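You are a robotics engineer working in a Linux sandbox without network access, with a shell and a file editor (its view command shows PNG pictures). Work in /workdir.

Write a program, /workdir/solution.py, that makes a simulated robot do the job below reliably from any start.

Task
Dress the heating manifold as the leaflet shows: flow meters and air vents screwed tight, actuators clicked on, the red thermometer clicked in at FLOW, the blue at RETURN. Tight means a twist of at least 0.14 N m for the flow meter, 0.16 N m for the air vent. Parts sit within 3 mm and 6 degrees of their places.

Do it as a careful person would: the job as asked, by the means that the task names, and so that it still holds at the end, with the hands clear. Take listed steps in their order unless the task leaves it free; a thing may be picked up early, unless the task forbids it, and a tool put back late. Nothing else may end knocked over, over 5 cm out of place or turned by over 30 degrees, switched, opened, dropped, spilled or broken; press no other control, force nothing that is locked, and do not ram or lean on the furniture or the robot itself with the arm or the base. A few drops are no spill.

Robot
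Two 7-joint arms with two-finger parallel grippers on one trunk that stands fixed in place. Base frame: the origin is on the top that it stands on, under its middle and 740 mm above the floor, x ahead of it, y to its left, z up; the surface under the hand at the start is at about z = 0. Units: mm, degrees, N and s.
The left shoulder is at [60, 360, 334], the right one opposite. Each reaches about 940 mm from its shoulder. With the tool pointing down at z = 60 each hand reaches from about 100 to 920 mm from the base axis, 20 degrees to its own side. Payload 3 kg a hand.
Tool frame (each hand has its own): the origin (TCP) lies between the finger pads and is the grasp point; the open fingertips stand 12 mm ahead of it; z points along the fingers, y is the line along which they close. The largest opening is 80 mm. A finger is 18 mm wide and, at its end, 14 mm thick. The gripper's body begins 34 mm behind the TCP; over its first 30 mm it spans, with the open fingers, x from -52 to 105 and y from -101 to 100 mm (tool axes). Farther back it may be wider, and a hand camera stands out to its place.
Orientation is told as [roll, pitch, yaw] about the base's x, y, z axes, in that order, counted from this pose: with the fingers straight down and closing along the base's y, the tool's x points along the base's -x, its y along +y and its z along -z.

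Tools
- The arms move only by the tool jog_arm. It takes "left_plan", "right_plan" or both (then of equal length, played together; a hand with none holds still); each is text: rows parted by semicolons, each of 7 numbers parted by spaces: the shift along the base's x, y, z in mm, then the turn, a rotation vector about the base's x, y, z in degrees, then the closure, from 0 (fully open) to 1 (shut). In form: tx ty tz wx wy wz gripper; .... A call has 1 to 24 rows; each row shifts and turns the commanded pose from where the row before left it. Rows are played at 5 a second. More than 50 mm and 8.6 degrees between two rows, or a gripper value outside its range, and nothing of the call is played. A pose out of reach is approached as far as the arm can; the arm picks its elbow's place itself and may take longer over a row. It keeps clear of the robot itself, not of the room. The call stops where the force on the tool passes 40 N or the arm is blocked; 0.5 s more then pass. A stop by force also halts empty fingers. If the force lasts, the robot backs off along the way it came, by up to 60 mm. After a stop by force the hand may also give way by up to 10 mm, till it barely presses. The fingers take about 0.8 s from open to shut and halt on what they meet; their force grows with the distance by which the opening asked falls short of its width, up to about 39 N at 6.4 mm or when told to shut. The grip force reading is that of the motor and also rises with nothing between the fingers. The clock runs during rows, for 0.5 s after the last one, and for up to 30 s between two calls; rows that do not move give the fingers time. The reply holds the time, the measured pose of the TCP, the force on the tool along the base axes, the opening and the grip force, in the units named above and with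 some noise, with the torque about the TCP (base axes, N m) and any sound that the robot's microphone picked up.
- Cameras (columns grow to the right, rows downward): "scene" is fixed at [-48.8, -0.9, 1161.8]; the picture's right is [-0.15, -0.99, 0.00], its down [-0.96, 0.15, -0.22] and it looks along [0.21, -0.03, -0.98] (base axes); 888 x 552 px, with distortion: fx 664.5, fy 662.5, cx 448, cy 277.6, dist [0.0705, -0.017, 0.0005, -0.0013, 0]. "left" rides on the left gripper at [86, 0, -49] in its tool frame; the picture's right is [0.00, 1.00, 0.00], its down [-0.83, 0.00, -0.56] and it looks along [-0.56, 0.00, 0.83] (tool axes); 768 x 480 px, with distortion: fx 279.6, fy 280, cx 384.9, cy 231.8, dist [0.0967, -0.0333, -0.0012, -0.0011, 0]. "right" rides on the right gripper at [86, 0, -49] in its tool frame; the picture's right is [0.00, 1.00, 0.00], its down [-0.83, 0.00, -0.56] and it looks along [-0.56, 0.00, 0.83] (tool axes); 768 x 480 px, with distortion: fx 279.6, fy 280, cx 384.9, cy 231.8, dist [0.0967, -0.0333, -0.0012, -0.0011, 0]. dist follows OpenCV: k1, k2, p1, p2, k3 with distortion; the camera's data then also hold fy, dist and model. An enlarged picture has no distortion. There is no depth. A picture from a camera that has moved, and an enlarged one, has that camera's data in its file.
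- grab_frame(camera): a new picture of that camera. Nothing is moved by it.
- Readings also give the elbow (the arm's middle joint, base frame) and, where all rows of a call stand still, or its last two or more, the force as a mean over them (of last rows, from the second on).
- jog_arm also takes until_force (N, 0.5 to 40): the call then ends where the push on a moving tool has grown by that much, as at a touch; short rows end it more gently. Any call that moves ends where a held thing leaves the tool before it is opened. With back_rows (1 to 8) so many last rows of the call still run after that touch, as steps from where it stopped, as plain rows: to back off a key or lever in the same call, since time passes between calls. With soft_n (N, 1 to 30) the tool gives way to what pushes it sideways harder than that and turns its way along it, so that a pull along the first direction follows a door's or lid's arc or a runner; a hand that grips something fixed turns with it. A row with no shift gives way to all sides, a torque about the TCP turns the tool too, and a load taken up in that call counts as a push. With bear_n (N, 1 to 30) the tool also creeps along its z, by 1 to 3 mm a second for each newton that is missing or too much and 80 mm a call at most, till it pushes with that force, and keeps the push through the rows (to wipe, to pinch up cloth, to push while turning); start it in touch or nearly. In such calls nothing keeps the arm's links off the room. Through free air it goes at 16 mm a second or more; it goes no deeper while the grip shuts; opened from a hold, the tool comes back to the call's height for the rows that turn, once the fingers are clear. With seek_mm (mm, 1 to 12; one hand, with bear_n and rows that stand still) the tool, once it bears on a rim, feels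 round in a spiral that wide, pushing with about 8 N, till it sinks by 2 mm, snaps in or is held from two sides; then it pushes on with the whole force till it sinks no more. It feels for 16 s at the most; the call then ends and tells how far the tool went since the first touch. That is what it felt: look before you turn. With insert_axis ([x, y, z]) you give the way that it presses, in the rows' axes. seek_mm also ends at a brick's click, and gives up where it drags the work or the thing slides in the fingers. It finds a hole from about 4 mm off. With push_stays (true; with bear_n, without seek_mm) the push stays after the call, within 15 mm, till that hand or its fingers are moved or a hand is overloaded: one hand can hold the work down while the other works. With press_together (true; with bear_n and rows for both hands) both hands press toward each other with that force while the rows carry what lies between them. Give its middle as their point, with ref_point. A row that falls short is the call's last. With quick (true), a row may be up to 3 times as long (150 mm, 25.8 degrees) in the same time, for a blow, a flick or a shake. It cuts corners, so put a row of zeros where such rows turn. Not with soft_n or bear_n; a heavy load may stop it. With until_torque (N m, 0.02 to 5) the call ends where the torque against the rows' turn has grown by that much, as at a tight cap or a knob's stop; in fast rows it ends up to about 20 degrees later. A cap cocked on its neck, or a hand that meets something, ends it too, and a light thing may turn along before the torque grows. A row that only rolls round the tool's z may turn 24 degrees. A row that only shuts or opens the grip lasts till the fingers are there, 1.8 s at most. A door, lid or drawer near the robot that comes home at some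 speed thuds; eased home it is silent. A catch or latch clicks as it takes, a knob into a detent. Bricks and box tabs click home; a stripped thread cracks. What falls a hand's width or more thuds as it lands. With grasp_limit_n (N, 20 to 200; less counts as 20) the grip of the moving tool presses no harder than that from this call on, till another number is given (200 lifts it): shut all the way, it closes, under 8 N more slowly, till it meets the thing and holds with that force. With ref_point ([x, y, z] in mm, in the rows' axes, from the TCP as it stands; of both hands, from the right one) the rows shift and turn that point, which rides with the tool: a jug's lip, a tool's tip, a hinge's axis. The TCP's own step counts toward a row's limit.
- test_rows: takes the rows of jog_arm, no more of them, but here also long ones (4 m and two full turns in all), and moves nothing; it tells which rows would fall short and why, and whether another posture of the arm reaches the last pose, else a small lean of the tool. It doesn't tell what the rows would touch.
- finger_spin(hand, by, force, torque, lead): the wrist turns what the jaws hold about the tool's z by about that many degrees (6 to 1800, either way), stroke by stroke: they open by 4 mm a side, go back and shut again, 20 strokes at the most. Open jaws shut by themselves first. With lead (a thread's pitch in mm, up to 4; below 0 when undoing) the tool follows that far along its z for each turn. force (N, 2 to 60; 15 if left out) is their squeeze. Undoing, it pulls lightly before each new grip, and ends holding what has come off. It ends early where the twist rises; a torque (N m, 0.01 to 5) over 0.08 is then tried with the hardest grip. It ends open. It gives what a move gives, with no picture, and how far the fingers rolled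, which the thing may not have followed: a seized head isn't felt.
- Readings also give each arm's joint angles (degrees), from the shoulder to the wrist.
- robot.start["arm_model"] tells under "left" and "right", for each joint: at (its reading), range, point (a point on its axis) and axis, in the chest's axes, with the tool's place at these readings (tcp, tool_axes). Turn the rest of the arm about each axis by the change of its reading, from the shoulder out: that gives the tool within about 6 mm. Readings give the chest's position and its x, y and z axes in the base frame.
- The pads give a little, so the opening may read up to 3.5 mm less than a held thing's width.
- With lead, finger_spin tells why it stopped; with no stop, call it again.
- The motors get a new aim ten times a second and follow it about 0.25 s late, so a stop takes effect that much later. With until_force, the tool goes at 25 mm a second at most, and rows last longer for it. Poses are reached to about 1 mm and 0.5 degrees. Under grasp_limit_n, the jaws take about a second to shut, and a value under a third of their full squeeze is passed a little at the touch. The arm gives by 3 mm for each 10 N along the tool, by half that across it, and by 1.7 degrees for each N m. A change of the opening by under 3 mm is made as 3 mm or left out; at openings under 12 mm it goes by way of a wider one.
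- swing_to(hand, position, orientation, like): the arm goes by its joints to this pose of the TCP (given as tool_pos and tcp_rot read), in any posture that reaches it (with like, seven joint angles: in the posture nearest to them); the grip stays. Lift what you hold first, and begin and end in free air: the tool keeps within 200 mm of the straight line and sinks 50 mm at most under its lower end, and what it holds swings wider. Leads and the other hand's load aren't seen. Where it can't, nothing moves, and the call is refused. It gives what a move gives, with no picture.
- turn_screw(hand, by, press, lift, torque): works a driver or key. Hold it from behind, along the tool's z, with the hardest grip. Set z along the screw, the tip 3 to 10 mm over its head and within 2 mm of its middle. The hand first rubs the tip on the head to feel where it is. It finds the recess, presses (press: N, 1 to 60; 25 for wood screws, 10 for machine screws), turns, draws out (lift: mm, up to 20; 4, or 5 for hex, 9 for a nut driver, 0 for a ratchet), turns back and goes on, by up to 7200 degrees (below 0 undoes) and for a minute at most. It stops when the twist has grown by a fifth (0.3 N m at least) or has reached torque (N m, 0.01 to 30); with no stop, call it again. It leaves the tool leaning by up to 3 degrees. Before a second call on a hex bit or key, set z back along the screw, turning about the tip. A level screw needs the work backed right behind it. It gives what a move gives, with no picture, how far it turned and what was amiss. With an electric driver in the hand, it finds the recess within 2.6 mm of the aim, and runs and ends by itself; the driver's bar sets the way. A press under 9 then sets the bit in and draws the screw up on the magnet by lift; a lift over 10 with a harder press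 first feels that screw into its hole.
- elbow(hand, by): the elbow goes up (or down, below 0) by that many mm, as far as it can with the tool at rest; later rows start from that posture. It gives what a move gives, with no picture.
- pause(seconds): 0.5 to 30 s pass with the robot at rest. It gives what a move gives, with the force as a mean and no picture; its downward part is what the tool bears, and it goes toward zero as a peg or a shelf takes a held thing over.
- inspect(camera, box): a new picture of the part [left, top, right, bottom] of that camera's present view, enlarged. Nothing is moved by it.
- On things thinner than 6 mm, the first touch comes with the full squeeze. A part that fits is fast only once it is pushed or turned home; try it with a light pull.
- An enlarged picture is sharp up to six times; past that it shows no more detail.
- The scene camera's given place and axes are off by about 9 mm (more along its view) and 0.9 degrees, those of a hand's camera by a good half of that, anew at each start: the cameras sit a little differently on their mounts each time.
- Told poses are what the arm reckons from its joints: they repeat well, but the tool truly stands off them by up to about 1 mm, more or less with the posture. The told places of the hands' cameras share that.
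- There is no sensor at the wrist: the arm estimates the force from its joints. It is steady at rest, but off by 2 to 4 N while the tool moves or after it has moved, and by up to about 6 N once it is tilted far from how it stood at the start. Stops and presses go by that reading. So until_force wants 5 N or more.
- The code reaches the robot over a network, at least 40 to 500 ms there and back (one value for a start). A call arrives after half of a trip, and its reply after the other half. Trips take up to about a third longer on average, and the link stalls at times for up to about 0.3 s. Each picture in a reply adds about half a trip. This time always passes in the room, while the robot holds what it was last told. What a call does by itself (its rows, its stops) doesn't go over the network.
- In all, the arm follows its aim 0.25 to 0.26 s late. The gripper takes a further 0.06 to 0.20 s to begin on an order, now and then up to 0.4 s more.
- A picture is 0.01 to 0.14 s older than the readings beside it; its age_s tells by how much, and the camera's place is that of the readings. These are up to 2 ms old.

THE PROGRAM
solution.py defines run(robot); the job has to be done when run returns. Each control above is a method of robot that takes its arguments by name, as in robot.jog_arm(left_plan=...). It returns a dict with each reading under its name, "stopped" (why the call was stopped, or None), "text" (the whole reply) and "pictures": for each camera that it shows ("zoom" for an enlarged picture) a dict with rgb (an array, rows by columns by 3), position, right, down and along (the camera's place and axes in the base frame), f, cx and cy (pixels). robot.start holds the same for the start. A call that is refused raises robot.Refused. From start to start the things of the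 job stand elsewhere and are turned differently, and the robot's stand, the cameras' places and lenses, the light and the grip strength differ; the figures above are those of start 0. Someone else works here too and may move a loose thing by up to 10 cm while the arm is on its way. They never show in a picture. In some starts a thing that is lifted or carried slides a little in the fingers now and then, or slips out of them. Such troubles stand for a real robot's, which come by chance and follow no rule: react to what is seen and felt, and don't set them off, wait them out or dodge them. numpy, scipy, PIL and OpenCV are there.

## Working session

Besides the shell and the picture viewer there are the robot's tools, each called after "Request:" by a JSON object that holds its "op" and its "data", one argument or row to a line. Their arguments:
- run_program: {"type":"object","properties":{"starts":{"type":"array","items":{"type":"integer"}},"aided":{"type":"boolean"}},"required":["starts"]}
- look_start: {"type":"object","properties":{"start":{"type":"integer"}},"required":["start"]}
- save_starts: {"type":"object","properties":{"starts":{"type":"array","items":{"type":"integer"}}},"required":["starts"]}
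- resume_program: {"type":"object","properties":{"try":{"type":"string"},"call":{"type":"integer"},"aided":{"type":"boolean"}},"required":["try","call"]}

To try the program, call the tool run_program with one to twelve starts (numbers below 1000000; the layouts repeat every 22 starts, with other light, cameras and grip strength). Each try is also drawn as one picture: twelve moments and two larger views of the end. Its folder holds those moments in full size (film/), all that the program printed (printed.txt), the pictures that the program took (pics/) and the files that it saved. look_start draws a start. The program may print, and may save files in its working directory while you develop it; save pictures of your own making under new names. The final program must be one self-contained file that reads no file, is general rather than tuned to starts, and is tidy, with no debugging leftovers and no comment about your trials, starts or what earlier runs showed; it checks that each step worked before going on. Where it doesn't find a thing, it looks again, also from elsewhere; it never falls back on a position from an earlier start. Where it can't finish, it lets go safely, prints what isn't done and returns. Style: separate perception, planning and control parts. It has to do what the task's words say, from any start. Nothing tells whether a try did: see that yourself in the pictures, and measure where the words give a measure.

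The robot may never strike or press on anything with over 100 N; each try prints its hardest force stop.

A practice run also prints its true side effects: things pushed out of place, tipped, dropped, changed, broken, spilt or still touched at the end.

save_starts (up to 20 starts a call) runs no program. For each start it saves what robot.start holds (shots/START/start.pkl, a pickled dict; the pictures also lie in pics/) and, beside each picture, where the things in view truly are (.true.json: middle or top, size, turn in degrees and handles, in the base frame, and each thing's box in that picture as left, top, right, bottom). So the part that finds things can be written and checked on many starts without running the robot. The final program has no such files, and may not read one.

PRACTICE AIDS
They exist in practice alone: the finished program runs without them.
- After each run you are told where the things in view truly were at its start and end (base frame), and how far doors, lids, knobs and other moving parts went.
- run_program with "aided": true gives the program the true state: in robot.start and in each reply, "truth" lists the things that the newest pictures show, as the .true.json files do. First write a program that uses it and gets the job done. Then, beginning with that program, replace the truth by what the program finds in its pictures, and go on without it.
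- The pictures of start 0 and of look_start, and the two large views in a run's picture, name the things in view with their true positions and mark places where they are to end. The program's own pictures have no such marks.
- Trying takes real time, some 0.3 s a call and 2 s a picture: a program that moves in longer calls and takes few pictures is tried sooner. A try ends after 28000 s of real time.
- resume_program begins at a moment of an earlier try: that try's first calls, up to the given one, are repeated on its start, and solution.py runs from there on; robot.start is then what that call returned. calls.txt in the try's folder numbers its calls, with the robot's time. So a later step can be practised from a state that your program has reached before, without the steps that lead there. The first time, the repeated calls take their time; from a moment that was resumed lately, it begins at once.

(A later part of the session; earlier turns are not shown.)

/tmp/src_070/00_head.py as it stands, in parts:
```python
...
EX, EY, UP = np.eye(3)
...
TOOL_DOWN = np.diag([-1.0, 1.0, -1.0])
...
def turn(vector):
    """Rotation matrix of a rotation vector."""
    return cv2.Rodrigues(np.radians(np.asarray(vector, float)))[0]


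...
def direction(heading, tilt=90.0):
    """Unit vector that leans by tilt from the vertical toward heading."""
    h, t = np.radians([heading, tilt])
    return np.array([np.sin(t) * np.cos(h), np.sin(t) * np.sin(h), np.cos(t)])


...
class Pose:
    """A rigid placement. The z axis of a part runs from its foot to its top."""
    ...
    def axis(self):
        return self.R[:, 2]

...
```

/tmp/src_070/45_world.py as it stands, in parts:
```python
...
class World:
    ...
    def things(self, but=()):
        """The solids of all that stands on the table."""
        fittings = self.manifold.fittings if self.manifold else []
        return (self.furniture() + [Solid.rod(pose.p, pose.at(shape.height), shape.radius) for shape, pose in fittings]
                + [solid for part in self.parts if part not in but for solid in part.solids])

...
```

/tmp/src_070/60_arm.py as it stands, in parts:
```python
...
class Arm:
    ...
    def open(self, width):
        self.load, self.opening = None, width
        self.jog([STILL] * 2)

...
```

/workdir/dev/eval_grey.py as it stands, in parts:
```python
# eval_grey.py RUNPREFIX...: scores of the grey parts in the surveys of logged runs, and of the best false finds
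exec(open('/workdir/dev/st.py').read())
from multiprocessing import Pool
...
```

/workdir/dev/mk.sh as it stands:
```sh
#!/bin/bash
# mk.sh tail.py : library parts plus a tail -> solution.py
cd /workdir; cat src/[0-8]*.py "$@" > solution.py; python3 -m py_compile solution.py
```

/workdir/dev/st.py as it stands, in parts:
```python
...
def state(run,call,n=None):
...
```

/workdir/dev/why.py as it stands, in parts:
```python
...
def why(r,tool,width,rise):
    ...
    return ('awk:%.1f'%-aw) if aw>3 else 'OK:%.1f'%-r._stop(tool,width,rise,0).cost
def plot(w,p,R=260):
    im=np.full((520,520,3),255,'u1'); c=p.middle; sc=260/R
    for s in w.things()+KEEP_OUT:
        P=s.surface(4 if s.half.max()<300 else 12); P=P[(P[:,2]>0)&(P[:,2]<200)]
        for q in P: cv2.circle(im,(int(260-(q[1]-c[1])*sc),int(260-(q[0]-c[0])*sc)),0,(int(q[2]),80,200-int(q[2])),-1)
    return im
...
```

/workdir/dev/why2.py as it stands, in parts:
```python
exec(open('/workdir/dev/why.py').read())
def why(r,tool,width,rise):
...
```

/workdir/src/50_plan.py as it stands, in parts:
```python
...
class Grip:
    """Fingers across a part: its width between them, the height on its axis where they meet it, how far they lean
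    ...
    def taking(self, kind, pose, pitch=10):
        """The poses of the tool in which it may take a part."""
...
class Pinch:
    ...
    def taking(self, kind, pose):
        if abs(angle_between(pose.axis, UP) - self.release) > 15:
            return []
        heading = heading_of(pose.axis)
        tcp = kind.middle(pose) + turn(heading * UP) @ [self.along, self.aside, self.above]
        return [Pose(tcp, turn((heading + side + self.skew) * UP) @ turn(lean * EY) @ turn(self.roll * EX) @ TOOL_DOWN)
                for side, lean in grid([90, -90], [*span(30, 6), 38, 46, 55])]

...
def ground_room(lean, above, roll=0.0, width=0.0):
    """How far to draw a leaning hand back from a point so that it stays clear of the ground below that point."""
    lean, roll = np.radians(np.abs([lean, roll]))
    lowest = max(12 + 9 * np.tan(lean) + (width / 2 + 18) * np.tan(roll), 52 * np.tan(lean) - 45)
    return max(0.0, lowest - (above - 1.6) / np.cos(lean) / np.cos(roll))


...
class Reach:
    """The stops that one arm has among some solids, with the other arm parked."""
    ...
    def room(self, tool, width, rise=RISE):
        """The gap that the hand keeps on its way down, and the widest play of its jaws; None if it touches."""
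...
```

View /workdir/v/m.png

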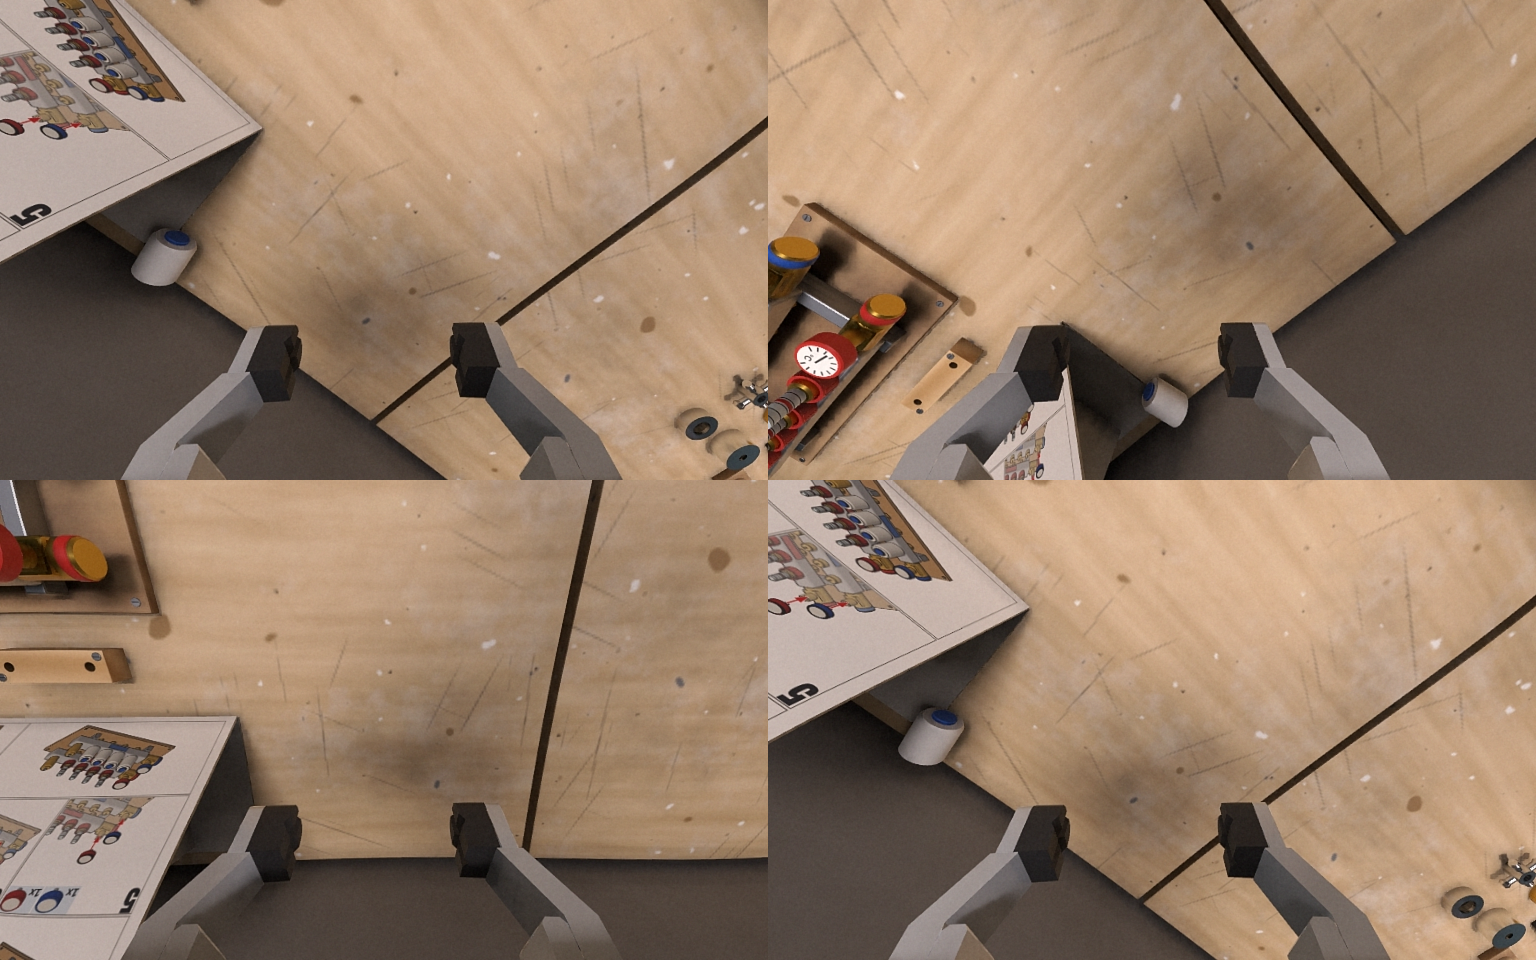

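```bash
cd /workdir && export OMP_NUM_THREADS=1 OPENBLAS_NUM_THREADS=1 && cat > /tmp/a3.py <<'E'
exec(open('/workdir/dev/st.py').read())
from collections import Counter
src=open('/workdir/dev/why.py').read(); exec(src[src.index('def why'):src.index('def plot')])
w,A=state('071_start110',1080)
p=[p for p in w.parts if not p.seated][0]; w.parts=[q for q in w.parts if q.seated or q is p]
r=Reach(w,'left',w.things([p])); rng=np.random.default_rng(0); C=Counter(); t=time.time()
while time.time()-t<25:
    h,tilt,sk,ro=rng.uniform([7,-150,-38,-35],[43,150,38,35])
    g=Grip(41,h,tilt,ground_room(90-abs(tilt),20.5,ro,41),90,sk,ro)
    if g.ahead>13 or g.straddle>77: continue
    for tool in g.taking(p.kind,p.pose):
        if tool.axis[2]>-.25: continue
        if r.room(tool,g.straddle) is None: C['hit']+=1; continue
        y=why(r,tool,g.straddle,65); C[y.split(':')[0]]+=1
        if y.startswith('OK'): print(np.round([h,tilt,sk,ro,g.ahead]),y,r.room(tool,g.straddle),tool.axis)
print(C)
# shut fingers beside the part
C=Counter(); t=time.time(); r=Reach(w,'left',w.things()); n=0
while time.time()-t<25:
    yaw,pitch,roll=rng.uniform([0,-45,-35],[360,60,35]); hd=rng.uniform(0,360)
    R=turn(yaw*UP)@turn(pitch*EY)@turn(roll*EX)@TOOL_DOWN
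    tool=Pose(p.middle*[1,1,0]-48*direction(hd)+22*UP,R)
    if tool.axis[2]>-.25: continue
    if r.room(tool,0) is None: C['hit']+=1; continue
    y=why(r,tool,0,65); C[y.split(':')[0]]+=1
    if y.startswith('OK') and 30<hd<175 and n<30: n+=1; print(np.round([hd,yaw,pitch,roll]),y,r.room(tool,0),tool.axis)
print(C)
E
python3 /tmp/a3.py | cut -c1-220 | tail -70; cat src/60_arm.py
```

```text
Counter({'hit': 84612})
Counter({'hit': 136854, 'arm': 43, 'OK': 1})
# ======================================================================================
# Control
# ======================================================================================

STILL = np.zeros(6)


class Trouble(Exception):
    """A step did not go as planned. Within the angle, the tool is not to come to that place in the same way again."""

    angle = 0


class OutOfReach(Trouble):
    """An arm cannot get to where it was sent."""

    angle = 12


class Unseen(Trouble):
    """A close look does not show a part."""

    angle = 40


class Misjudged(Trouble):
    """A close look shows a part in another pose than the one that was planned for; nothing has been touched."""


@dataclass
class Load:
    """What a gripper holds: the part, its pose in the tool's frame and its width between the fingers."""

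    part: Part
    held: Pose
    width: float


class Link:
    """Passes calls to the robot, and keeps its newest readings and what it has heard."""

    def __init__(self, robot):
        self.robot = robot
        self.readings, self.heard = dict(robot.start), ""

    def __call__(self, name, **arguments):
        try:
            reply = getattr(self.robot, name)(**arguments)
        except self.robot.Refused as refusal:
            raise Trouble(f"{name} was refused: {refusal}") from None
        if "time" in reply:
            self.readings = reply
            self.heard += "".join(line for line in reply["text"].splitlines() if line.startswith("heard"))
        return reply


class Arm:
    """One arm with its gripper and its camera. Its aim is the pose that it was last told to hold."""

    def __init__(self, link, side):
        self.link, self.side, self.camera = link, side, Camera()
        start = link.robot.start
        chest = Pose(start["chest position"], np.transpose(start["chest axes"]))
        self.chain = Chain(start["arm_model"][side], chest)
        self.aim, self.opening = self.pose, self.width
        self.load, self.manifold = None, None

    def _read(self, name):
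        return np.array(self.link.readings[f"{self.side}_{name}"], float)

    @property
    def pose(self):
        R = Rotation.from_euler("xyz", self._read("tcp_rot"), degrees=True).as_matrix()
        return Pose(self._read("tool_pos"), R @ TOOL_DOWN)

    @property
    def joints(self):
        return self._read("joint angles")

    @property
    def width(self):
        return float(self._read("grip_width"))

    @property
    def twist(self):
        """The torque with which the tool turns a screw in."""
        return float(-self._read("torque") @ self.aim.axis)

    def _plan(self, rows):
        closure = np.clip(1 - self.opening / 80, 0, 1)
        return {f"{self.side}_plan": ";".join(" ".join(f"{value:.3f}" for value in (*row, closure)) for row in rows)}

    def jog(self, rows, **options):
        reply = self.link("jog_arm", **self._plan(rows), **options)
        for row in rows:
            self.aim = Pose(self.aim.p + row[:3], turn(row[3:]) @ self.aim.R)
        if reply["stopped"] or "bear_n" in options or not self.pose.is_near(self.aim, 4, 3):
            self.aim = self.pose
        self._check_load()
        return reply

    def line(self, target, step=30.0, **options):
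        """Moves straight toward a pose."""
        offset = self.aim.offset_to(target)
        count = int(max(np.linalg.norm(offset[:3]) / step, np.linalg.norm(offset[3:]) / 8)) + 1
        return self.jog([offset / count] * min(count, 23) + [STILL], **options)

    def settle(self, target):
        """Moves straight through free air to a pose, as exactly as the arm can."""
        self.line(target)
        if not self.pose.is_near(target, 1.3, 1):
            self.aim = self.pose
            self.line(target)
        if not self.pose.is_near(target, 2, 1.5):
            raise OutOfReach(f"the {self.side} arm does not get to its place")

    def roll(self, angle):
        """Turns the tool about its own axis, the way that tightens a screw if the angle is positive."""
        count = int(abs(angle) / 15) + 1
        self.jog([np.r_[0, 0, 0, self.aim.axis * angle / count]] * count + [STILL])

    def wrench(self, angle):
        """Rolls the way that tightens a screw, and creeps to a halt so that the twist stays on."""
        self.jog([np.r_[0, 0, 0, self.aim.axis * step] for step in [(angle - 6) / 3] * 3 + [1.0] * 6])

    def make_room_to_roll(self, wanted, angles=(0.0,)):
        """Rolls by one of some angles, as nearly as leaves the wrist room; returns the room that it has either way."""
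        room = []
        for way, to_limit in ((-1, self.chain.high[6] - self.joints[6]), (1, self.joints[6] - self.chain.low[6])):
            text = self.link("test_rows", **self._plan([np.r_[0, 0, 0, self.aim.axis * way * 8]] * 24))["text"]
            short = re.search(r"fall short: row (\d+)", text)
            room.append(min(to_limit, 8 * (int(short[1]) - 1.5) if short else 192))
        half = min(wanted, sum(room) / 2)
        allowed = np.clip(angles, half - room[0], room[1] - half)
        self.roll(allowed[np.argmin(np.abs(allowed - angles) + np.abs(allowed) / 20)])
        return half

    def push(self, force, rows=8, **options):
        """Bears straight down with a force."""
        self.jog([STILL] * rows, bear_n=force, insert_axis=[0, 0, -1], **options)

    def spin(self, angle, **options):
        """Turns a screw by strokes, as far as the wrist has room; tells whether something put a stop to it."""
        reply = self.link("finger_spin", hand=self.side, by=round(angle), **options)
        self.aim, self.opening = self.pose, self.width
        if "no room to roll" in reply["text"]:
            self.open(self.width + 10)
            raise OutOfReach(f"the {self.side} wrist has no room to roll")
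        return "stopped: " in reply["text"]

    def swing(self, q, halvings=3):
        """Goes to a posture by the joints. A swing that is refused is made in halves, and a short one by rows."""
        target = self.chain.forward(q)
        rpy = Rotation.from_matrix(target.R @ TOOL_DOWN.T).as_euler("xyz", degrees=True)
        try:
            reply = self.link("swing_to", hand=self.side, position=target.p.round(2).tolist(),
                              orientation=rpy.round(3).tolist(), like=np.round(q, 1).tolist())
            self.aim = target if self.pose.is_near(target, 4, 3) and not reply["stopped"] else self.pose
        except Trouble:
            if halvings and np.abs(q - self.joints).max() > 12:
                self.swing((self.joints + q) / 2, halvings - 1)
                self.swing(q, halvings - 1)
            elif self.pose.is_near(target, 150, 30):
                self.line(target)
        self._check_load()
        if not self.pose.is_near(target, 10, 5):
            raise OutOfReach(f"the {self.side} arm stopped on its way")

    def _check_load(self):
        if self.load and self.width < self.load.width / 2:
            name, self.load = self.load.part.kind.name, None
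            raise Trouble(f"the {name} slipped out of the fingers")

    def grip(self, force=200):
        self.opening = 0.0
        self.jog([STILL] * 2, grasp_limit_n=force)

    def open(self, width):
        self.load, self.opening = None, width
        self.jog([STILL] * 2)

    def set_down(self):
        """Lowers the load onto whatever is below it, and lets go."""
        high = self.aim
        self.line(high.shifted(-high.p[2] * UP), until_force=8)
        self.open(min(80.0, self.width + 12))
        self.line(high)

    def _view(self, picture, screens):
        return View(picture, self.camera, [solid.moved(self.pose) for solid in fingers(self.width)] + screens)

    def picture(self, screens):
        return self._view(self.link("grab_frame", camera=self.side)["pictures"][self.side], screens)

    def close_up(self, point, radius, screens):
        """An enlarged picture of a ball round a point."""
        lens = self._view(self.link.robot.start["pictures"][self.side], [])
        local = (self.pose * HAND_CAMERA * self.camera.error).local(point)
        half = np.minimum(lens.focal[0] * radius / max(local[2], 20) * np.array([1.6, 1]), lens.size / 2)
        middle = np.clip(lens.image(local), half, lens.size - half)
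        box = np.round(np.r_[middle - half, middle + half]).astype(int).tolist()
        return self._view(self.link("inspect", camera=self.side, box=box)["pictures"]["zoom"], screens)
```

```bash
cd /workdir && for r in runs/071*; do echo $r; grep -o "('air vent', \[[^]]*\], [0-9]*)" $r/log.txt | tr '\n' ' '; echo; grep "TROUBLE" $r/log.txt | cut -c1-100; done; python3 dev/tight.py 071 | tail -32 | cut -c1-160; cat src/20_view.py src/40_chain.py
```

```text
runs/071_start110
('air vent', [496.0, -122.0, 27.0], 0) ('air vent', [490.0, -122.0, 27.0], 0) 
[63] TROUBLE swing_to was refused: it found no way there; nothing moved
[65] TROUBLE the flow meter slipped out of the fingers
[349] TROUBLE the flow meter slipped out of the fingers
[435] TROUBLE the air vent is not where it was expected
[452] TROUBLE the air vent slipped out of the fingers
[1003] TROUBLE the actuator slipped out of the fingers
[1257] TROUBLE there is no actuator that the arms can get at
runs/071_start112

[83] TROUBLE the flow meter slipped out of the fingers
[248] TROUBLE swing_to was refused: it found no way there; nothing moved
[250] TROUBLE swing_to was refused: it found no way there; nothing moved
[786] TROUBLE swing_to was refused: it found no way there; nothing moved
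runs/071_start113

runs/071_start115

[194] TROUBLE swing_to was refused: it found no way there; nothing moved
[582] TROUBLE the locking collar is not where it was expected
[648] TROUBLE swing_to was refused: it found no way there; nothing moved
runs/071_start116

[211] TROUBLE the flow meter slipped out of the fingers
[249] TROUBLE the flow meter slipped out of the fingers
[282] TROUBLE the flow meter slipped out of the fingers
[323] TROUBLE the flow meter slipped out of the fingers
[434] TROUBLE the flow meter slipped out of the fingers
[755] TROUBLE the fingers did not close on the locking collar
[936] TROUBLE the adapter ring slipped out of the fingers
[1147] TROUBLE the actuator slipped out of the fingers
[1192] TROUBLE swing_to was refused: it found no way there; nothing moved
  flow meter 3 right       n= 4 mean 0.16 held 0.31 w 23.0 [0.1, 0.11, 0.15, 0.28]
  flow meter 4 right       n= 3 mean 0.29 held 0.32 w 23.0 [0.41, 0.28, 0.19]
  air vent at FLOW left    n= 3 mean 0.46 held 0.52 w 31.5 [0.4, 0.56, 0.42]
  air vent at RETURN left  n= 3 mean 0.41 held 0.48 w 31.5 [0.43, 0.28, 0.53]
071_start112
  flow meter 1 left        n= 3 mean 0.16 held 0.10 w 23.0 [0.31, 0.09, 0.09]
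  flow meter 2 left        n= 3 mean 0.26 held 0.23 w 23.0 [0.39, 0.22, 0.16]
  flow meter 3 left        n= 4 mean 0.13 held 0.14 w 23.0 [0.03, 0.11, 0.12, 0.25]
  flow meter 4 left        n= 3 mean 0.18 held 0.10 w 23.0 [0.1, 0.21, 0.23]
  air vent at FLOW left    n= 3 mean 0.43 held 0.31 w 31.3 [0.52, 0.49, 0.27]
  air vent at RETURN left  n= 3 mean 0.50 held 0.36 w 31.2 [0.41, 0.53, 0.56]
071_start113
  flow meter 1 right       n= 3 mean 0.22 held 0.23 w 22.9 [0.25, 0.16, 0.26]
  flow meter 2 left        n= 3 mean 0.24 held 0.26 w 23.0 [0.3, 0.24, 0.18]
  flow meter 3 right       n= 3 mean 0.21 held 0.16 w 23.1 [0.15, 0.19, 0.28]
  flow meter 4 right       n= 3 mean 0.23 held 0.16 w 23.0 [0.25, 0.3, 0.14]
  air vent at FLOW left    n= 3 mean 0.40 held 0.45 w 31.3 [0.46, 0.32, 0.43]
  air vent at RETURN left  n= 3 mean 0.49 held 0.49 w 31.3 [0.52, 0.59, 0.37]
071_start115
  flow meter 1 right       n= 3 mean 0.22 held 0.42 w 23.0 [0.18, 0.24, 0.23]
  flow meter 2 right       n= 3 mean 0.30 held 0.45 w 23.0 [0.23, 0.27, 0.39]
  flow meter 3 left        n= 3 mean 0.25 held 0.22 w 23.0 [0.23, 0.25, 0.26]
  flow meter 4 right       n= 3 mean 0.21 held 0.32 w 23.0 [0.26, 0.22, 0.16]
  air vent at FLOW left    n= 3 mean 0.47 held 0.49 w 31.3 [0.53, 0.39, 0.48]
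  air vent at RETURN left  n= 3 mean 0.41 held 0.45 w 31.5 [0.45, 0.37, 0.41]
071_start116
  flow meter 1 right       n= 3 mean 0.23 held 0.19 w 22.9 [0.18, 0.24, 0.27]
  flow meter 2 left        n= 3 mean 0.32 held 0.22 w 22.8 [0.33, 0.36, 0.28]
  flow meter 3 left        n= 3 mean 0.30 held 0.14 w 22.9 [0.29, 0.22, 0.4]
  flow meter 4 left        n= 3 mean 0.35 held 0.13 w 22.9 [0.39, 0.31, 0.35]
  air vent at FLOW left    n= 3 mean 0.48 held 0.38 w 31.3 [0.59, 0.39, 0.45]
  air vent at RETURN left  n= 3 mean 0.48 held 0.35 w 31.4 [0.49, 0.37, 0.59]

# ======================================================================================
# Perception
# ======================================================================================


class Camera:
    """What is learnt about a hand camera: its error on the mount and the colour that the table has for it."""

    def __init__(self):
        self.error = Pose(np.zeros(3))
        self.table = None


class View:
    """One picture, the camera's place and the known solids that may hide things in it."""

    def __init__(self, picture, camera, screens=()):
        self.rgb, self.camera, self.screens = picture["rgb"], camera, list(screens)
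        axes = np.transpose([picture["right"], picture["down"], picture["along"]])
        self.told = Pose(picture["position"], Rotation.from_matrix(axes).as_matrix())
        self.focal = np.array([picture["f"], picture.get("fy", picture["f"])])
        self.centre = np.array([picture["cx"], picture["cy"]])
        self.lens = np.array(picture.get("dist", np.zeros(5)), float)
        self.size = np.array(self.rgb.shape[1::-1])
        self.smoothed = {}

    @property
    def pose(self):
        return self.told * self.camera.error

    def image(self, local):
        """Pixels of points that are given in the camera's frame."""
        depth = np.maximum(local[..., 2], 1.0)
        x, y = local[..., 0] / depth, local[..., 1] / depth
        k1, k2, p1, p2, k3 = self.lens
        r2 = np.minimum(x * x + y * y, 2.6)
        gain = 1 + r2 * (k1 + r2 * (k2 + r2 * k3))
        bent = [x * gain + 2 * p1 * x * y + p2 * (r2 + 2 * x * x), y * gain + 2 * p2 * x * y + p1 * (r2 + 2 * y * y)]
        return np.stack(bent, -1) * self.focal + self.centre

    def rays(self, pixels):
        matrix = np.array([[self.focal[0], 0, self.centre[0]], [0, self.focal[1], self.centre[1]], [0, 0, 1]])
        flat = cv2.undistortPoints(np.reshape(pixels, (-1, 1, 2)).astype(float), matrix, self.lens)[:, 0]
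        return np.c_[flat, np.ones(len(flat))] @ self.pose.R.T

    def on_level(self, pixels, z):
        rays = self.rays(pixels)
        return self.pose.p + rays * ((z - self.pose.p[2]) / np.minimum(rays[:, 2:], -1e-6))

    def scale(self, point):
        """Pixels to the millimetre at a point."""
        return self.focal[0] / max(self.pose.local(point)[2], 1.0)

    def behind(self, solids):
        """The same picture, with more things that may hide parts of it."""
        view = copy.copy(self)
        view.screens = self.screens + list(solids)
        vars(view).pop("depth", None)
        return view

    @cached_property
    def depth(self):
        """How far the sight is free, at every fourth pixel."""
        columns, rows = (np.arange(2, size, 4) for size in self.size)
        rays, free = self.rays(grid(rows, columns)[:, ::-1]), np.full(len(rows) * len(columns), 1e4)
        for solid in self.screens:
            free = np.minimum(free, solid.first_hit(self.pose.p, rays))
        return cv2.erode(free.reshape(len(rows), -1).astype(np.float32), np.ones((3, 3)))

    def look(self, points):
        """The pixels of points, and whether each is in sight."""
        local = self.pose.local(points)
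        pixels = self.image(local)
        cell = np.clip(pixels, 0, self.size - 1).astype(int) // 4
        inside = np.all((pixels > 5) & (pixels < self.size - 6), -1) & (local[..., 2] > 20)
        return pixels, inside & (local[..., 2] < self.depth[cell[..., 1], cell[..., 0]] + 6)

    def tones(self, blur):
        """Logarithms of brightness, of red over green and of green over blue."""
        blur = round(max(blur, 0.6) * 2) / 2
        if blur not in self.smoothed:
            mix = np.array([[0.2, 0.4, 0.1], [1, -1, 0], [0, 1, -1]], np.float32)
            self.smoothed[blur] = cv2.GaussianBlur(np.log(self.rgb + np.float32(12)) @ mix.T, (0, 0), blur)
        return self.smoothed[blur]

    @cached_property
    def colours(self):
        """For each pixel, how much it looks like BRASS, RED, BLUE and PALE; the table is the reference."""
        red, yellow = np.moveaxis(self.tones(1)[..., 1:] - self.camera.table, -1, 0)
        is_red, is_blue = ramp(red - 0.3 * yellow, 0.2, 0.45), ramp(red + yellow, -0.7, -0.95)
        is_brass = ramp(yellow, 0.12, 0.35) * (1 - is_red)
        is_pale = ramp(red + yellow, -0.1, -0.25) * (1 - is_blue) * (1 - is_red)
        return np.dstack([is_brass, is_red, is_blue, is_pale]).astype(np.float32)


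def sample(image, pixels):
    flat = pixels.reshape(-1, pixels.shape[-2], 2).astype(np.float32)
    values = cv2.remap(image, flat, None, cv2.INTER_LINEAR, borderMode=cv2.BORDER_REPLICATE)
    return values.reshape(*pixels.shape[:-1], -1)


def learn_table(camera, views):
    """Most of the ground in front of the robot is bare table."""
    ground = grid(np.arange(150, 600, 10), np.arange(-550, 550, 10), [0])
    tones = []
    for view in views:
        pixels, seen = view.look(ground)
        tones.append(sample(view.tones(1), pixels)[seen, 1:])
    camera.table = np.median(np.vstack(tones), 0)


def across(view, points, tangents):
    """Unit vectors in the picture at right angles to an outline."""
    ahead, here = (view.image(view.pose.local(p)) for p in (points + 0.1 * tangents, points))
    return unit(ahead - here)[:, ::-1] * [1, -1]


def match_edges(view, shape, pose, reach):
    """Pairs points of a shape's outline with the nearest clear edges in the picture."""
    scale = view.scale(pose.at(shape.height / 2))
    points, tangents = shape.edges(pose, view.pose.p, max(1.0, 1.5 / scale))
    pixels, seen = view.look(points)
    if seen.sum() < 10:
        return None
    points, pixels, normals = points[seen], pixels[seen], across(view, points[seen], tangents[seen])
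    reach = max(reach * scale, 1.0)
    steps = np.arange(-np.ceil(2 * reach) - 2, np.ceil(2 * reach) + 3) / 2
    line = pixels[:, None] + normals[:, None] * steps[:, None]
    beside = normals[:, None, ::-1] * [1, -1] * max(0.4 * scale, 0.7)
    tones = view.tones(min(0.4 * scale, 1.5))
    profile = sum(sample(tones, line + side * beside) for side in (-1, 0, 1)) / 3
    slope = np.linalg.norm(profile[:, 2:] - profile[:, :-2], axis=2)
    before, here, after, steps = slope[:, :-2], slope[:, 1:-1], slope[:, 2:], steps[2:-2]
    merit = np.minimum(here, 0.3) * ((here > before) & (here >= after)) * np.exp(-(steps / reach) ** 2)
    best = np.arange(len(points)), merit.argmax(1)
    bend = np.minimum(before[best] - 2 * here[best] + after[best], -1e-9)
    found = pixels + normals * (steps[best[1]] + 0.25 * (before[best] - after[best]) / bend)[:, None]
    clear = merit[best] > 0.012
    return pose.local(points[clear]), normals[clear], found[clear], reach


def fit(arrange, spreads, reaches):
    """Finds the numbers with which outlines lie best on the edges in their pictures.

    arrange(numbers) lists (view, shape, pose); the numbers start at zero and are expected within spreads."""
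    spreads, numbers = np.array(spreads, float), np.zeros(len(spreads))
    for reach in reaches:
        matches = [match_edges(*sighting, reach) for sighting in arrange(numbers)]

        def misses(trial):
            rows = [np.zeros(0)]
            for (view, _, pose), match in zip(arrange(trial), matches):
                if match:
                    points, normals, found, pixels = match
                    rows.append(np.sum((view.image(view.pose.local(pose(points))) - found) * normals, 1) / pixels)
            return np.concatenate(rows) * 2.5

        miss = misses(numbers)
        slopes = np.column_stack([(misses(numbers + step) - miss) / 0.01 for step in np.diag(spreads) * 0.01])
        change = np.zeros(len(spreads))
        for _ in range(4):
            weighted = slopes.T / (1 + (miss + slopes @ change) ** 2) / 10
            change = -np.linalg.solve(weighted @ slopes + np.eye(len(change)), weighted @ miss + numbers / spreads)
        numbers = numbers + change * spreads
    return numbers


def flat_pose(x, y, heading):
    return Pose([x, y, 0], turn(heading * UP))


def find_manifold(views):
    """Slides the pattern of brass fittings and bare steel over the pictures."""
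    plain = Manifold(Pose(-Manifold.MIDDLE * [1, 1, 0]))
    brass = np.array([pose.at(shape.height / 2) for shape, pose in plain.fittings])
    steel = plain.pose(grid([plain.RETURN, plain.FLOW], [25, -25, -75, -125, -185], [plain.BAR]))
    xs, ys = np.arange(0, 720, 3.0), np.arange(-600, 600, 3.0)
    maps = []
    for colour, level in ((BRASS, brass[0, 2]), (PALE, plain.BAR)):
        looks = [(view, *view.look(grid(xs, ys, [level]).reshape(len(xs), -1, 3))) for view in views]
        total = sum(sample(view.colours, pixels)[..., colour] * seen for view, pixels, seen in looks)
        maps.append(cv2.GaussianBlur(total / (sum(seen for *_, seen in looks) + 0.1), (0, 0), 1.5).astype(np.float32))
    best = (0.0, None)
    for heading in span(60, 3):
        score = 1.0
        for image, points in zip(maps, (brass, steel)):
            shifts = np.round(flat_pose(0, 0, heading)(points)[:, :2] / 3).astype(int)
            score = score * sum(np.roll(image, -shift, (0, 1)) for shift in shifts) / len(shifts)
        i, j = np.unravel_index(score.argmax(), score.shape)
        if score[i, j] > best[0]:
            best = (score[i, j], flat_pose(xs[i], ys[j], heading) * plain.pose)
    return Manifold(best[1]) if best[0] > 0.3 else None


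def align_view(view, manifold):
    """The shift of the manifold, over the table and toward the camera, with which its fittings look most like brass."""
    toward = unit(view.pose.p - manifold.pose(Manifold.MIDDLE))
    shifts = grid(span(24, 1.5), span(24, 1.5), span(30, 6)) @ np.array([EX, EY, toward])
    score = np.zeros(len(shifts))
    for shape, pose in manifold.fittings:
        points, _, areas = shape.skin(pose, view.pose.p, 4.0)
        pixels = view.image(view.pose.local(points + shifts[:, None]))
        score += sample(view.colours, pixels)[..., BRASS] @ (areas * view.look(points)[1])
    return shifts[score.argmax()]


def outline_match(views, manifold):
    """How much of the fittings' outlines lies on edges of the pictures."""
    matches = [edge_match(view, shape, pose, IN_PLACE, 0.4)[0] for view in (view.behind([]) for view in views)
               for shape, pose in manifold.fittings if view.look(shape.middle(pose)[None])[1][0]]
    return sum(matches) / max(len(matches), 12)


def calibrate(camera, views, manifold):
    """Finds the error of one camera's mount together with the manifold's exact pose."""
    camera.error, feet = Pose(np.zeros(3)), np.array([pose.p for _, pose in manifold.fittings])
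    views = [view for view in (view.behind([]) for view in views) if view.look(feet + 10 * UP)[1].sum() >= 8]
    targets = [unit(view.pose.local(feet + align_view(view, manifold))) for view in views]
    spreads = np.array([10, 10, 3, 8, 8, 12, 0.7, 0.7, 0.7])

    def arrange(numbers):
        camera.error = Pose(numbers[3:6], turn(numbers[6:]))
        return Manifold(manifold.pose * flat_pose(*numbers[:3]))

    def misses(numbers):
        points = np.array([pose.p for _, pose in arrange(numbers).fittings])
        rows = [(unit(view.pose.local(points)) - target).ravel() * 100 for view, target in zip(views, targets)]
        return np.concatenate([*rows, numbers / spreads])

    def polish(rough):
        fresh = [view.behind([]) for view in views]

        def sightings(numbers):
            fittings = arrange(rough + numbers).fittings
            return [(view, shape, pose) for view in fresh for shape, pose in fittings]

        return rough + fit(sightings, spreads, (3, 2.5, 2, 1.5, 1, 0.7, 0.7))

    return arrange(polish(polish(least_squares(misses, np.zeros(len(spreads)), loss="soft_l1").x)))


def find_leaflet(views, manifold):
    """The leaflet stands behind the manifold, somewhat to one side. It is pale, and ruled down its middle and sides."""

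    def mean_over(poses, points, image_of):
        looks = [(view, *view.look(np.array([pose(points) for pose in poses]))) for view in views]
        total = sum(sample(image_of(view), pixels)[..., 0] * seen for view, pixels, seen in looks)
        return np.mean(total / (sum(seen for *_, seen in looks) + 0.1), 1)

    def paleness(poses, points):
        return mean_over(poses, points, lambda view: view.colours[..., PALE] - 0.5)

    def thin_lines(view):
        return np.minimum(cv2.morphologyEx(view.tones(0.6)[..., 0], cv2.MORPH_BLACKHAT, np.ones((5, 5))), 0.08)

    poses = [manifold.pose * Leaflet.USUAL * Pose(y * EY) for y in span(600, 2)]
    pale = paleness(poses, grid([0], [0], [10, 25, 40, 55]))
    pose = poses[np.convolve(pale, np.ones(int(Leaflet.width / 2)), "same").argmax()]
    poses = [pose.turned(turn(angle * UP), pose.p).shifted(x * EX) for x, angle in grid(span(30, 1), span(8, 0.4))]
    pose = poses[np.argmax(paleness(poses, Leaflet.FOOT + 3 * UP) - paleness(poses, Leaflet.FOOT - 3 * UP))]
    poses = [pose * Pose(y * EY) for y in span(25, 1)]
    return poses[mean_over(poses, Leaflet.RULES, thin_lines).argmax()]


# ======================================================================================
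# Planning
# ======================================================================================


class Chain:
    """Kinematics of one arm. The first three axes meet in the shoulder, the fifth and sixth in the wrist."""

    MARGIN = 4.0
    EASE = np.array([20, 20, 20, 8, 20, 15, 20])

    def __init__(self, model, chest):
        self.zero = np.array(model["at"], float)
        self.low, self.high = np.array(model["range"], float).T + [[self.MARGIN], [-self.MARGIN]]
        self.points = chest(model["point"])
        self.axes = unit(np.array(model["axis"]) @ chest.R.T)
        self.tool = chest * Pose(model["tcp"], Rotation.from_matrix(np.transpose(model["tool_axes"])).as_matrix())
        self.shoulder = self.points[0]
        self.neutral = np.array([10.0, -25.0, 0.0, 135.0, 0.0, 80.0, 0.0])

    def skeleton(self, q):
        """The tool's pose, and each joint's point and axis. The arms are mirror images, and so are these axes."""
        R, shift, points, axes = np.eye(3), np.zeros(3), np.empty((7, 3)), np.empty((7, 3))
        for i, change in enumerate(q - self.zero):
            points[i], axes[i] = R @ self.points[i] + shift, R @ self.axes[i]
            R = R @ turn(self.axes[i] * change)
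            shift = points[i] - R @ self.points[i]
        return Pose(shift, R) * self.tool, points, axes * np.sign(self.axes[0] @ UP)

    def forward(self, q):
        return self.skeleton(q)[0]

    def _pair(self, i, a, b, branch):
        """Turns of joints i and i + 1 that together take a to b."""
        u, v = self.axes[i], self.axes[i + 1]
        rest = np.sum(a * a, -1) - (b @ u) ** 2 - (a @ v) ** 2
        between = np.outer(b @ u, u) + np.outer(a @ v, v) + np.outer(branch * np.sqrt(rest), np.cross(u, v))
        return angle_about(u, between, b), angle_about(v, a, between)

    def _postures(self, target, rolls):
        """All postures that reach a pose of the tool with the last joint at one of the given angles."""
        shoulder, elbow, wrist, flange = self.points[[0, 3, 4, 6]]
        roll, hand_branch, arm_branch = grid(rolls, [1, -1], [1, -1]).T
        change = np.zeros((7, len(roll)))
        change[6] = roll - self.zero[6]
        motion = target * self.tool.inverse()
        R = motion.R @ turns(self.axes[6], -change[6])
        upper, lower, reach = shoulder - elbow, wrist - elbow, shoulder - motion(flange) - R @ (wrist - flange)
        with np.errstate(invalid="ignore"):
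            cosine = (upper @ upper + lower @ lower - np.sum(reach * reach, 1)) / 2
            opening = np.degrees(np.arccos(cosine / np.linalg.norm(upper) / np.linalg.norm(lower)))
            change[3] = angle_about(self.axes[3], lower, upper) - opening
            unbend = turns(self.axes[3], -change[3])
            change[4:6] = self._pair(4, np.einsum("nij,ni->nj", R, reach), unbend @ upper - lower, hand_branch)
            R = R @ turns(self.axes[5], -change[5]) @ turns(self.axes[4], -change[4]) @ unbend
            change[0:2] = self._pair(0, np.tile(self.axes[2], (len(R), 1)), R @ self.axes[2], arm_branch)
            twist = turns(self.axes[1], -change[1]) @ turns(self.axes[0], -change[0]) @ R
            change[2] = angle_about(self.axes[2], self.axes[1], twist @ self.axes[1])
            middle = (self.low + self.high) / 2
            q = (self.zero + change.T - middle + 180) % 360 - 180 + middle
            return q[np.all((q >= self.low) & (q <= self.high), 1)]

    def awkwardness(self, q):
        """Grows with the elbow's swing to the side and its nearness to the trunk, with the wrist's twist
        and with the nearness of a joint's limit."""
        first, second, third = map(turns, self.axes[:3], np.atleast_2d(q - self.zero).T)
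        elbow = self.shoulder + first @ second @ third @ (self.points[3] - self.shoulder)
        crowded = ramp(TRUNK.distance(elbow), 110, 50).reshape(q.shape[:-1])
        tight = ramp(np.minimum(q - self.low, self.high - q), self.EASE, 0)
        swing = np.abs(q[..., 2]) * ramp(np.abs(q[..., 1]), -1, 10)
        return swing / 60 + 2 * crowded + np.abs(q[..., 4]) / 200 + np.sum(tight ** 2, -1)

    def solve(self, target, near=None):
        """The easiest posture for a pose of the tool, or the one nearest to a given posture; None if out of reach."""
        rolls = np.arange(self.low[6], self.high[6], 3) if near is None else near[6] + span(45, 3)
        for _ in range(2):
            found = self._postures(target, rolls)
            if not len(found):
                return None
            q = found[np.argmin(self.awkwardness(found) if near is None else np.sum((found - near) ** 2, 1))]
            rolls = q[6] + span(3, 0.125)
        return q
```

```bash
cd /workdir && dev/mk.sh && cp solution.py /tmp/solution_clean_v6.py && cp -r src /tmp/src_v6 && wc solution.py && awk 'length>120' solution.py | wc -l && grep -n "open(\|pickle\|imwrite\|truth\|debug\|TODO" solution.py | grep -v "arm.open\|self.open\|def open" ; python3 - <<'E'
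import ast,re
s=open('/workdir/solution.py').read(); t=ast.parse(s)
names=[n.name for n in ast.walk(t) if isinstance(n,(ast.FunctionDef,ast.ClassDef))]+[a.asname or a.name for n in ast.walk(t) if isinstance(n,(ast.Import,ast.ImportFrom)) for a in n.names]
names+=[x.id for n in ast.walk(t) if isinstance(n,ast.Assign) for tg in n.targets for x in ast.walk(tg) if isinstance(x,ast.Name) and x.id.isupper()]
print([n for n in set(names) if len(re.findall(r'\b'+re.escape(n)+r'\b',s))<2])
print(re.findall(r'\n{4,}',s).__len__())
E
```

```text
  2518  14525 121239 solution.py
0
['on_level', '__mul__']
1
```

Request:
{"op": "run_program", "data": {
  "starts": [117,118,119,120,121]
}}

```text
start 117: the program ran to its end; ended at 2274 s after 1003 calls; force stops 0; side effects: none; picture: runs/072_start117/film.png
truly, at the start (base frame, mm): locking collar middle [111.0, -20.0, 8.0], turned -2.0 degrees; adapter ring middle [397.0, -527.0, 6.0], turned -14.0 degrees; locking collar middle [265.0, 211.0, 8.0], turned 26.0 degrees; adapter ring middle [570.0, -397.0, 6.0], turned 49.0 degrees; locking collar middle [177.0, -46.0, 8.0], turned -136.0 degrees; adapter ring middle [198.0, -422.0, 6.0], turned -176.0 degrees; locking collar middle [481.0, 143.0, 8.0], turned 55.0 degrees; adapter ring middle [494.0, -469.0, 6.0], turned 10.0 degrees; flow meter middle [298.0, 106.0, 11.0], turned -93.0 degrees; valve actuator middle [322.0, -412.0, 27.0], turned -94.0 degrees; flow meter middle [244.0, 100.0, 11.0], turned -100.0 degrees; valve actuator middle [220.0, -351.0, 21.0], turned 0.0 degrees; flow meter middle [481.0, 45.0, 28.0], turned -73.0 degrees; valve actuator middle [403.0, -395.0, 27.0], turned -68.0 degrees; flow meter middle [359.0,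 206.0, 11.0], turned 15.0 degrees; valve actuator middle [433.0, -458.0, 27.0], turned -90.0 degrees
truly, at the end (base frame, mm): locking collar middle [375.0, -214.0, 74.0], turned -54.0 degrees; adapter ring middle [285.0, -65.0, 72.0], turned 75.0 degrees; locking collar middle [375.0, -115.0, 74.0], turned -46.0 degrees; locking collar middle [375.0, -165.0, 74.0], turned -117.0 degrees; adapter ring middle [285.0, -215.0, 72.0], turned 124.0 degrees; locking collar middle [375.0, -65.0, 74.0], turned 13.0 degrees; adapter ring middle [285.0, -115.0, 72.0], turned 151.0 degrees; flow meter middle [375.0, -215.0, 94.0], turned -87.0 degrees; valve actuator middle [285.0, -215.0, 93.0], turned -70.0 degrees; flow meter middle [375.0, -165.0, 94.0], turned 25.0 degrees; valve actuator middle [285.0, -65.0, 93.0], turned 27.0 degrees; flow meter middle [375.0, -65.0, 94.0], turned -103.0 degrees; valve actuator middle [285.0, -165.0, 93.0], turned -63.0 degrees; flow meter middle [375.0, -115.0, 94.0], turned -134.0 degrees; valve actuator middle [285.0, -115.0, 93.0], turned -88.0 degrees; air vent middle [375.0, -280.0, 93.0], turned -154.0 degrees
The manifold is dressed.

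start 118: the program ran to its end; ended at 2136 s after 970 calls; force stops 0; side effects: none; picture: runs/072_start118/film.png
truly, at the start (base frame, mm): locking collar middle [120.0, 132.0, 8.0], turned 84.0 degrees; adapter ring middle [225.0, -61.0, 6.0], turned 168.0 degrees; locking collar middle [550.0, 304.0, 8.0], turned 42.0 degrees; adapter ring middle [435.0, -443.0, 6.0], turned -132.0 degrees; locking collar middle [235.0, 202.0, 8.0], turned 121.0 degrees; adapter ring middle [135.0, -67.0, 6.0], turned -110.0 degrees; locking collar middle [246.0, 277.0, 8.0], turned -53.0 degrees; adapter ring middle [193.0, -260.0, 6.0], turned -132.0 degrees; flow meter middle [378.0, 179.0, 11.0], turned 74.0 degrees; valve actuator middle [304.0, -326.0, 27.0], turned -67.0 degrees; flow meter middle [323.0, 225.0, 11.0], turned -57.0 degrees; valve actuator middle [317.0, -440.0, 21.0], turned -152.0 degrees; flow meter middle [463.0, 206.0, 11.0], turned 22.0 degrees; valve actuator middle [455.0, -277.0, 21.0], turned 136.0 degrees; flow meter middle [321.0, 309.0, 11.0], turned -42.0 degrees; valve actuator middle [473.0, -377.0, 21.0], turned 56.0 degrees
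truly, at the end (base frame, mm): locking collar middle [375.0, -115.0, 74.0], turned -7.0 degrees; adapter ring middle [285.0, -65.0, 72.0], turned -162.0 degrees; locking collar middle [375.0, 35.0, 74.0], turned -77.0 degrees; locking collar middle [375.0, -15.0, 74.0], turned 19.0 degrees; adapter ring middle [285.0, -115.0, 72.0], turned 32.0 degrees; locking collar middle [375.0, -64.0, 74.0], turned -125.0 degrees; adapter ring middle [285.0, -15.0, 72.0], turned -112.0 degrees; flow meter middle [375.0, -15.0, 94.0], turned 176.0 degrees; valve actuator middle [285.0, 35.0, 93.0], turned -91.0 degrees; flow meter middle [375.0, -115.0, 94.0], turned -33.0 degrees; valve actuator middle [285.0, -65.0, 93.0], turned -51.0 degrees; flow meter middle [375.0, -65.0, 94.0], turned -49.0 degrees; valve actuator middle [285.0, -115.0, 93.0], turned -49.0 degrees; flow meter middle [375.0, 35.0, 94.0], turned -68.0 degrees; valve actuator middle [285.0, -15.0, 93.0], turned 111.0 degrees; air vent middle [285.0, -180.0, 93.0], turned -144.0 degrees
Trying again: the left arm does not get down to its place.
The manifold is dressed.

start 119: the program ran to its end; ended at 2159 s after 964 calls; force stops 0; side effects: none; picture: runs/072_start119/film.png
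truly, at the start (base frame, mm): locking collar middle [309.0, 180.0, 8.0], turned 156.0 degrees; adapter ring middle [203.0, -209.0, 6.0], turned -110.0 degrees; locking collar middle [233.0, 95.0, 8.0], turned -107.0 degrees; adapter ring middle [197.0, -307.0, 6.0], turned -46.0 degrees; locking collar middle [123.0, -160.0, 8.0], turned -178.0 degrees; adapter ring middle [461.0, -555.0, 6.0], turned -45.0 degrees; locking collar middle [116.0, 143.0, 8.0], turned 131.0 degrees; adapter ring middle [256.0, -379.0, 6.0], turned -109.0 degrees; flow meter middle [408.0, 139.0, 11.0], turned 162.0 degrees; valve actuator middle [377.0, -384.0, 27.0], turned -95.0 degrees; flow meter middle [304.0, 239.0, 11.0], turned 155.0 degrees; valve actuator middle [364.0, -500.0, 21.0], turned 140.0 degrees; flow meter middle [357.0, 88.0, 28.0], turned -72.0 degrees; valve actuator middle [450.0, -373.0, 21.0], turned -135.0 degrees; flow meter middle [421.0, 235.0, 11.0], turned -141.0 degrees; valve actuator middle [498.0, -468.0, 21.0], turned -30.0 degrees
truly, at the end (base frame, mm): locking collar middle [375.0, -115.0, 74.0], turned 174.0 degrees; adapter ring middle [285.0, -165.0, 72.0], turned 110.0 degrees; locking collar middle [375.0, -65.0, 74.0], turned -148.0 degrees; adapter ring middle [285.0, -116.0, 72.0], turned -156.0 degrees; locking collar middle [375.0, -166.0, 74.0], turned 22.0 degrees; adapter ring middle [285.0, -65.0, 72.0], turned 75.0 degrees; locking collar middle [375.0, -215.0, 74.0], turned -39.0 degrees; adapter ring middle [285.0, -215.0, 72.0], turned 171.0 degrees; flow meter middle [375.0, -165.0, 94.0], turned -1.0 degrees; valve actuator middle [285.0, -65.0, 93.0], turned -77.0 degrees; flow meter middle [375.0, -215.0, 94.0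], turned 91.0 degrees; valve actuator middle [285.0, -165.0, 93.0], turned -10.0 degrees; flow meter middle [375.0, -65.0, 94.0], turned -120.0 degrees; valve actuator middle [285.0, -215.0, 93.0], turned 11.0 degrees; flow meter middle [375.0, -115.0, 94.0], turned -120.0 degrees; valve actuator middle [285.0, -115.0, 93.0], turned -48.0 degrees
The manifold is dressed.

start 120: the program ran to its end; ended at 2000 s after 917 calls; force stops 2, the hardest at 40 N; side effects: none; picture: runs/072_start120/film.png
truly, at the start (base frame, mm): locking collar middle [410.0, 419.0, 8.0], turned 73.0 degrees; locking collar middle [366.0, 307.0, 8.0], turned -44.0 degrees; locking collar middle [169.0, 144.0, 8.0], turned -19.0 degrees; adapter ring middle [537.0, -270.0, 6.0], turned 67.0 degrees; locking collar middle [606.0, 339.0, 8.0], turned -25.0 degrees; adapter ring middle [374.0, -190.0, 6.0], turned -24.0 degrees; flow meter middle [283.0, 266.0, 11.0], turned -31.0 degrees; valve actuator middle [262.0, -210.0, 27.0], turned -87.0 degrees; flow meter middle [184.0, 412.0, 11.0], turned 141.0 degrees; valve actuator middle [291.0, -279.0, 21.0], turned -129.0 degrees; flow meter middle [424.0, 292.0, 28.0], turned -96.0 degrees; valve actuator middle [454.0, -214.0, 27.0], turned -89.0 degrees; flow meter middle [330.0, 389.0, 11.0], turned 74.0 degrees; valve actuator middle [417.0, -283.0, 21.0], turned 6.0 degrees; air vent middle [474.0, 26.0, 16.0], turned 8.0 degrees; red thermometer middle [465.0, 107.0, 22.0], turned -90.0 degrees
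truly, at the end (base frame, mm): locking collar middle [375.0, 134.0, 74.0], turned -47.0 degrees; adapter ring middle [286.0, -15.0, 72.0], turned -68.0 degrees; locking collar middle [375.0, 85.0, 74.0], turned 123.0 degrees; adapter ring middle [285.0, 35.0, 72.0], turned 55.0 degrees; locking collar middle [375.0, -15.0, 74.0], turned 68.0 degrees; adapter ring middle [285.0, 135.0, 72.0], turned -173.0 degrees; locking collar middle [375.0, 35.0, 74.0], turned -55.0 degrees; adapter ring middle [285.0, 85.0, 72.0], turned -114.0 degrees; flow meter middle [375.0, 85.0, 94.0], turned 159.0 degrees; valve actuator middle [285.0, 85.0, 93.0], turned -63.0 degrees; flow meter middle [375.0, -15.0, 94.0], turned -27.0 degrees; valve actuator middle [285.0, -15.0, 93.0], turned 25.0 degrees; flow meter middle [375.0, 135.0, 94.0], turned 93.0 degrees; valve actuator middle [285.0, 135.0, 93.0], turned -42.0 degrees; flow meter middle [375.0, 35.0, 94.0], turned -80.0 degrees; valve actuator middle [285.0, 35.0, 93.0], turned 44.0 degrees
The manifold is dressed.

start 121: the program ran to its end; ended at 2231 s after 1138 calls; force stops 0; side effects: none; picture: runs/072_start121/film.png
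truly, at the start (base frame, mm): locking collar middle [181.0, -11.0, 8.0], turned 3.0 degrees; adapter ring middle [145.0, -176.0, 6.0], turned 153.0 degrees; locking collar middle [121.0, 207.0, 8.0], turned 51.0 degrees; adapter ring middle [216.0, -161.0, 6.0], turned -106.0 degrees; locking collar middle [177.0, 63.0, 8.0], turned -129.0 degrees; adapter ring middle [108.0, -252.0, 6.0], turned -60.0 degrees; locking collar middle [161.0, 296.0, 8.0], turned -64.0 degrees; adapter ring middle [394.0, -272.0, 6.0], turned -7.0 degrees; flow meter middle [329.0, 342.0, 11.0], turned -25.0 degrees; valve actuator middle [345.0, -192.0, 21.0], turned 117.0 degrees; flow meter middle [496.0, 337.0, 11.0], turned -146.0 degrees; valve actuator middle [359.0, -341.0, 21.0], turned 47.0 degrees; flow meter middle [451.0, 275.0, 11.0], turned -8.0 degrees; valve actuator middle [424.0, -199.0, 27.0], turned -122.0 degrees; flow meter middle [391.0, 361.0, 28.0], turned -122.0 degrees; valve actuator middle [518.0, -226.0, 21.0], turned 13.0 degrees
truly, at the end (base frame, mm): locking collar middle [376.0, 135.0, 74.0], turned 22.0 degrees; adapter ring middle [285.0, 35.0, 72.0], turned 143.0 degrees; locking collar middle [374.0, 35.0, 74.0], turned 41.0 degrees; adapter ring middle [285.0, 85.0, 72.0], turned -156.0 degrees; locking collar middle [375.0, 85.0, 74.0], turned 90.0 degrees; locking collar middle [375.0, -15.0, 74.0], turned -32.0 degrees; adapter ring middle [286.0, 135.0, 72.0], turned 6.0 degrees; flow meter middle [375.0, 35.0, 94.0], turned 168.0 degrees; valve actuator middle [285.0, -15.0, 93.0], turned 4.0 degrees; flow meter middle [375.0, -15.0, 94.0], turned 59.0 degrees; valve actuator middle [285.0, 85.0, 93.0], turned 113.0 degrees;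 flow meter middle [375.0, 85.0, 94.0], turned -57.0 degrees; valve actuator middle [285.0, 135.0, 93.0], turned -74.0 degrees; flow meter middle [375.0, 135.0, 94.0], turned -129.0 degrees; valve actuator middle [285.0, 35.0, 93.0], turned 44.0 degrees; air vent middle [375.0, -80.0, 93.0], turned -117.0 degrees
Trying again: the flow meter slipped out of the fingers.
The manifold is dressed.
```

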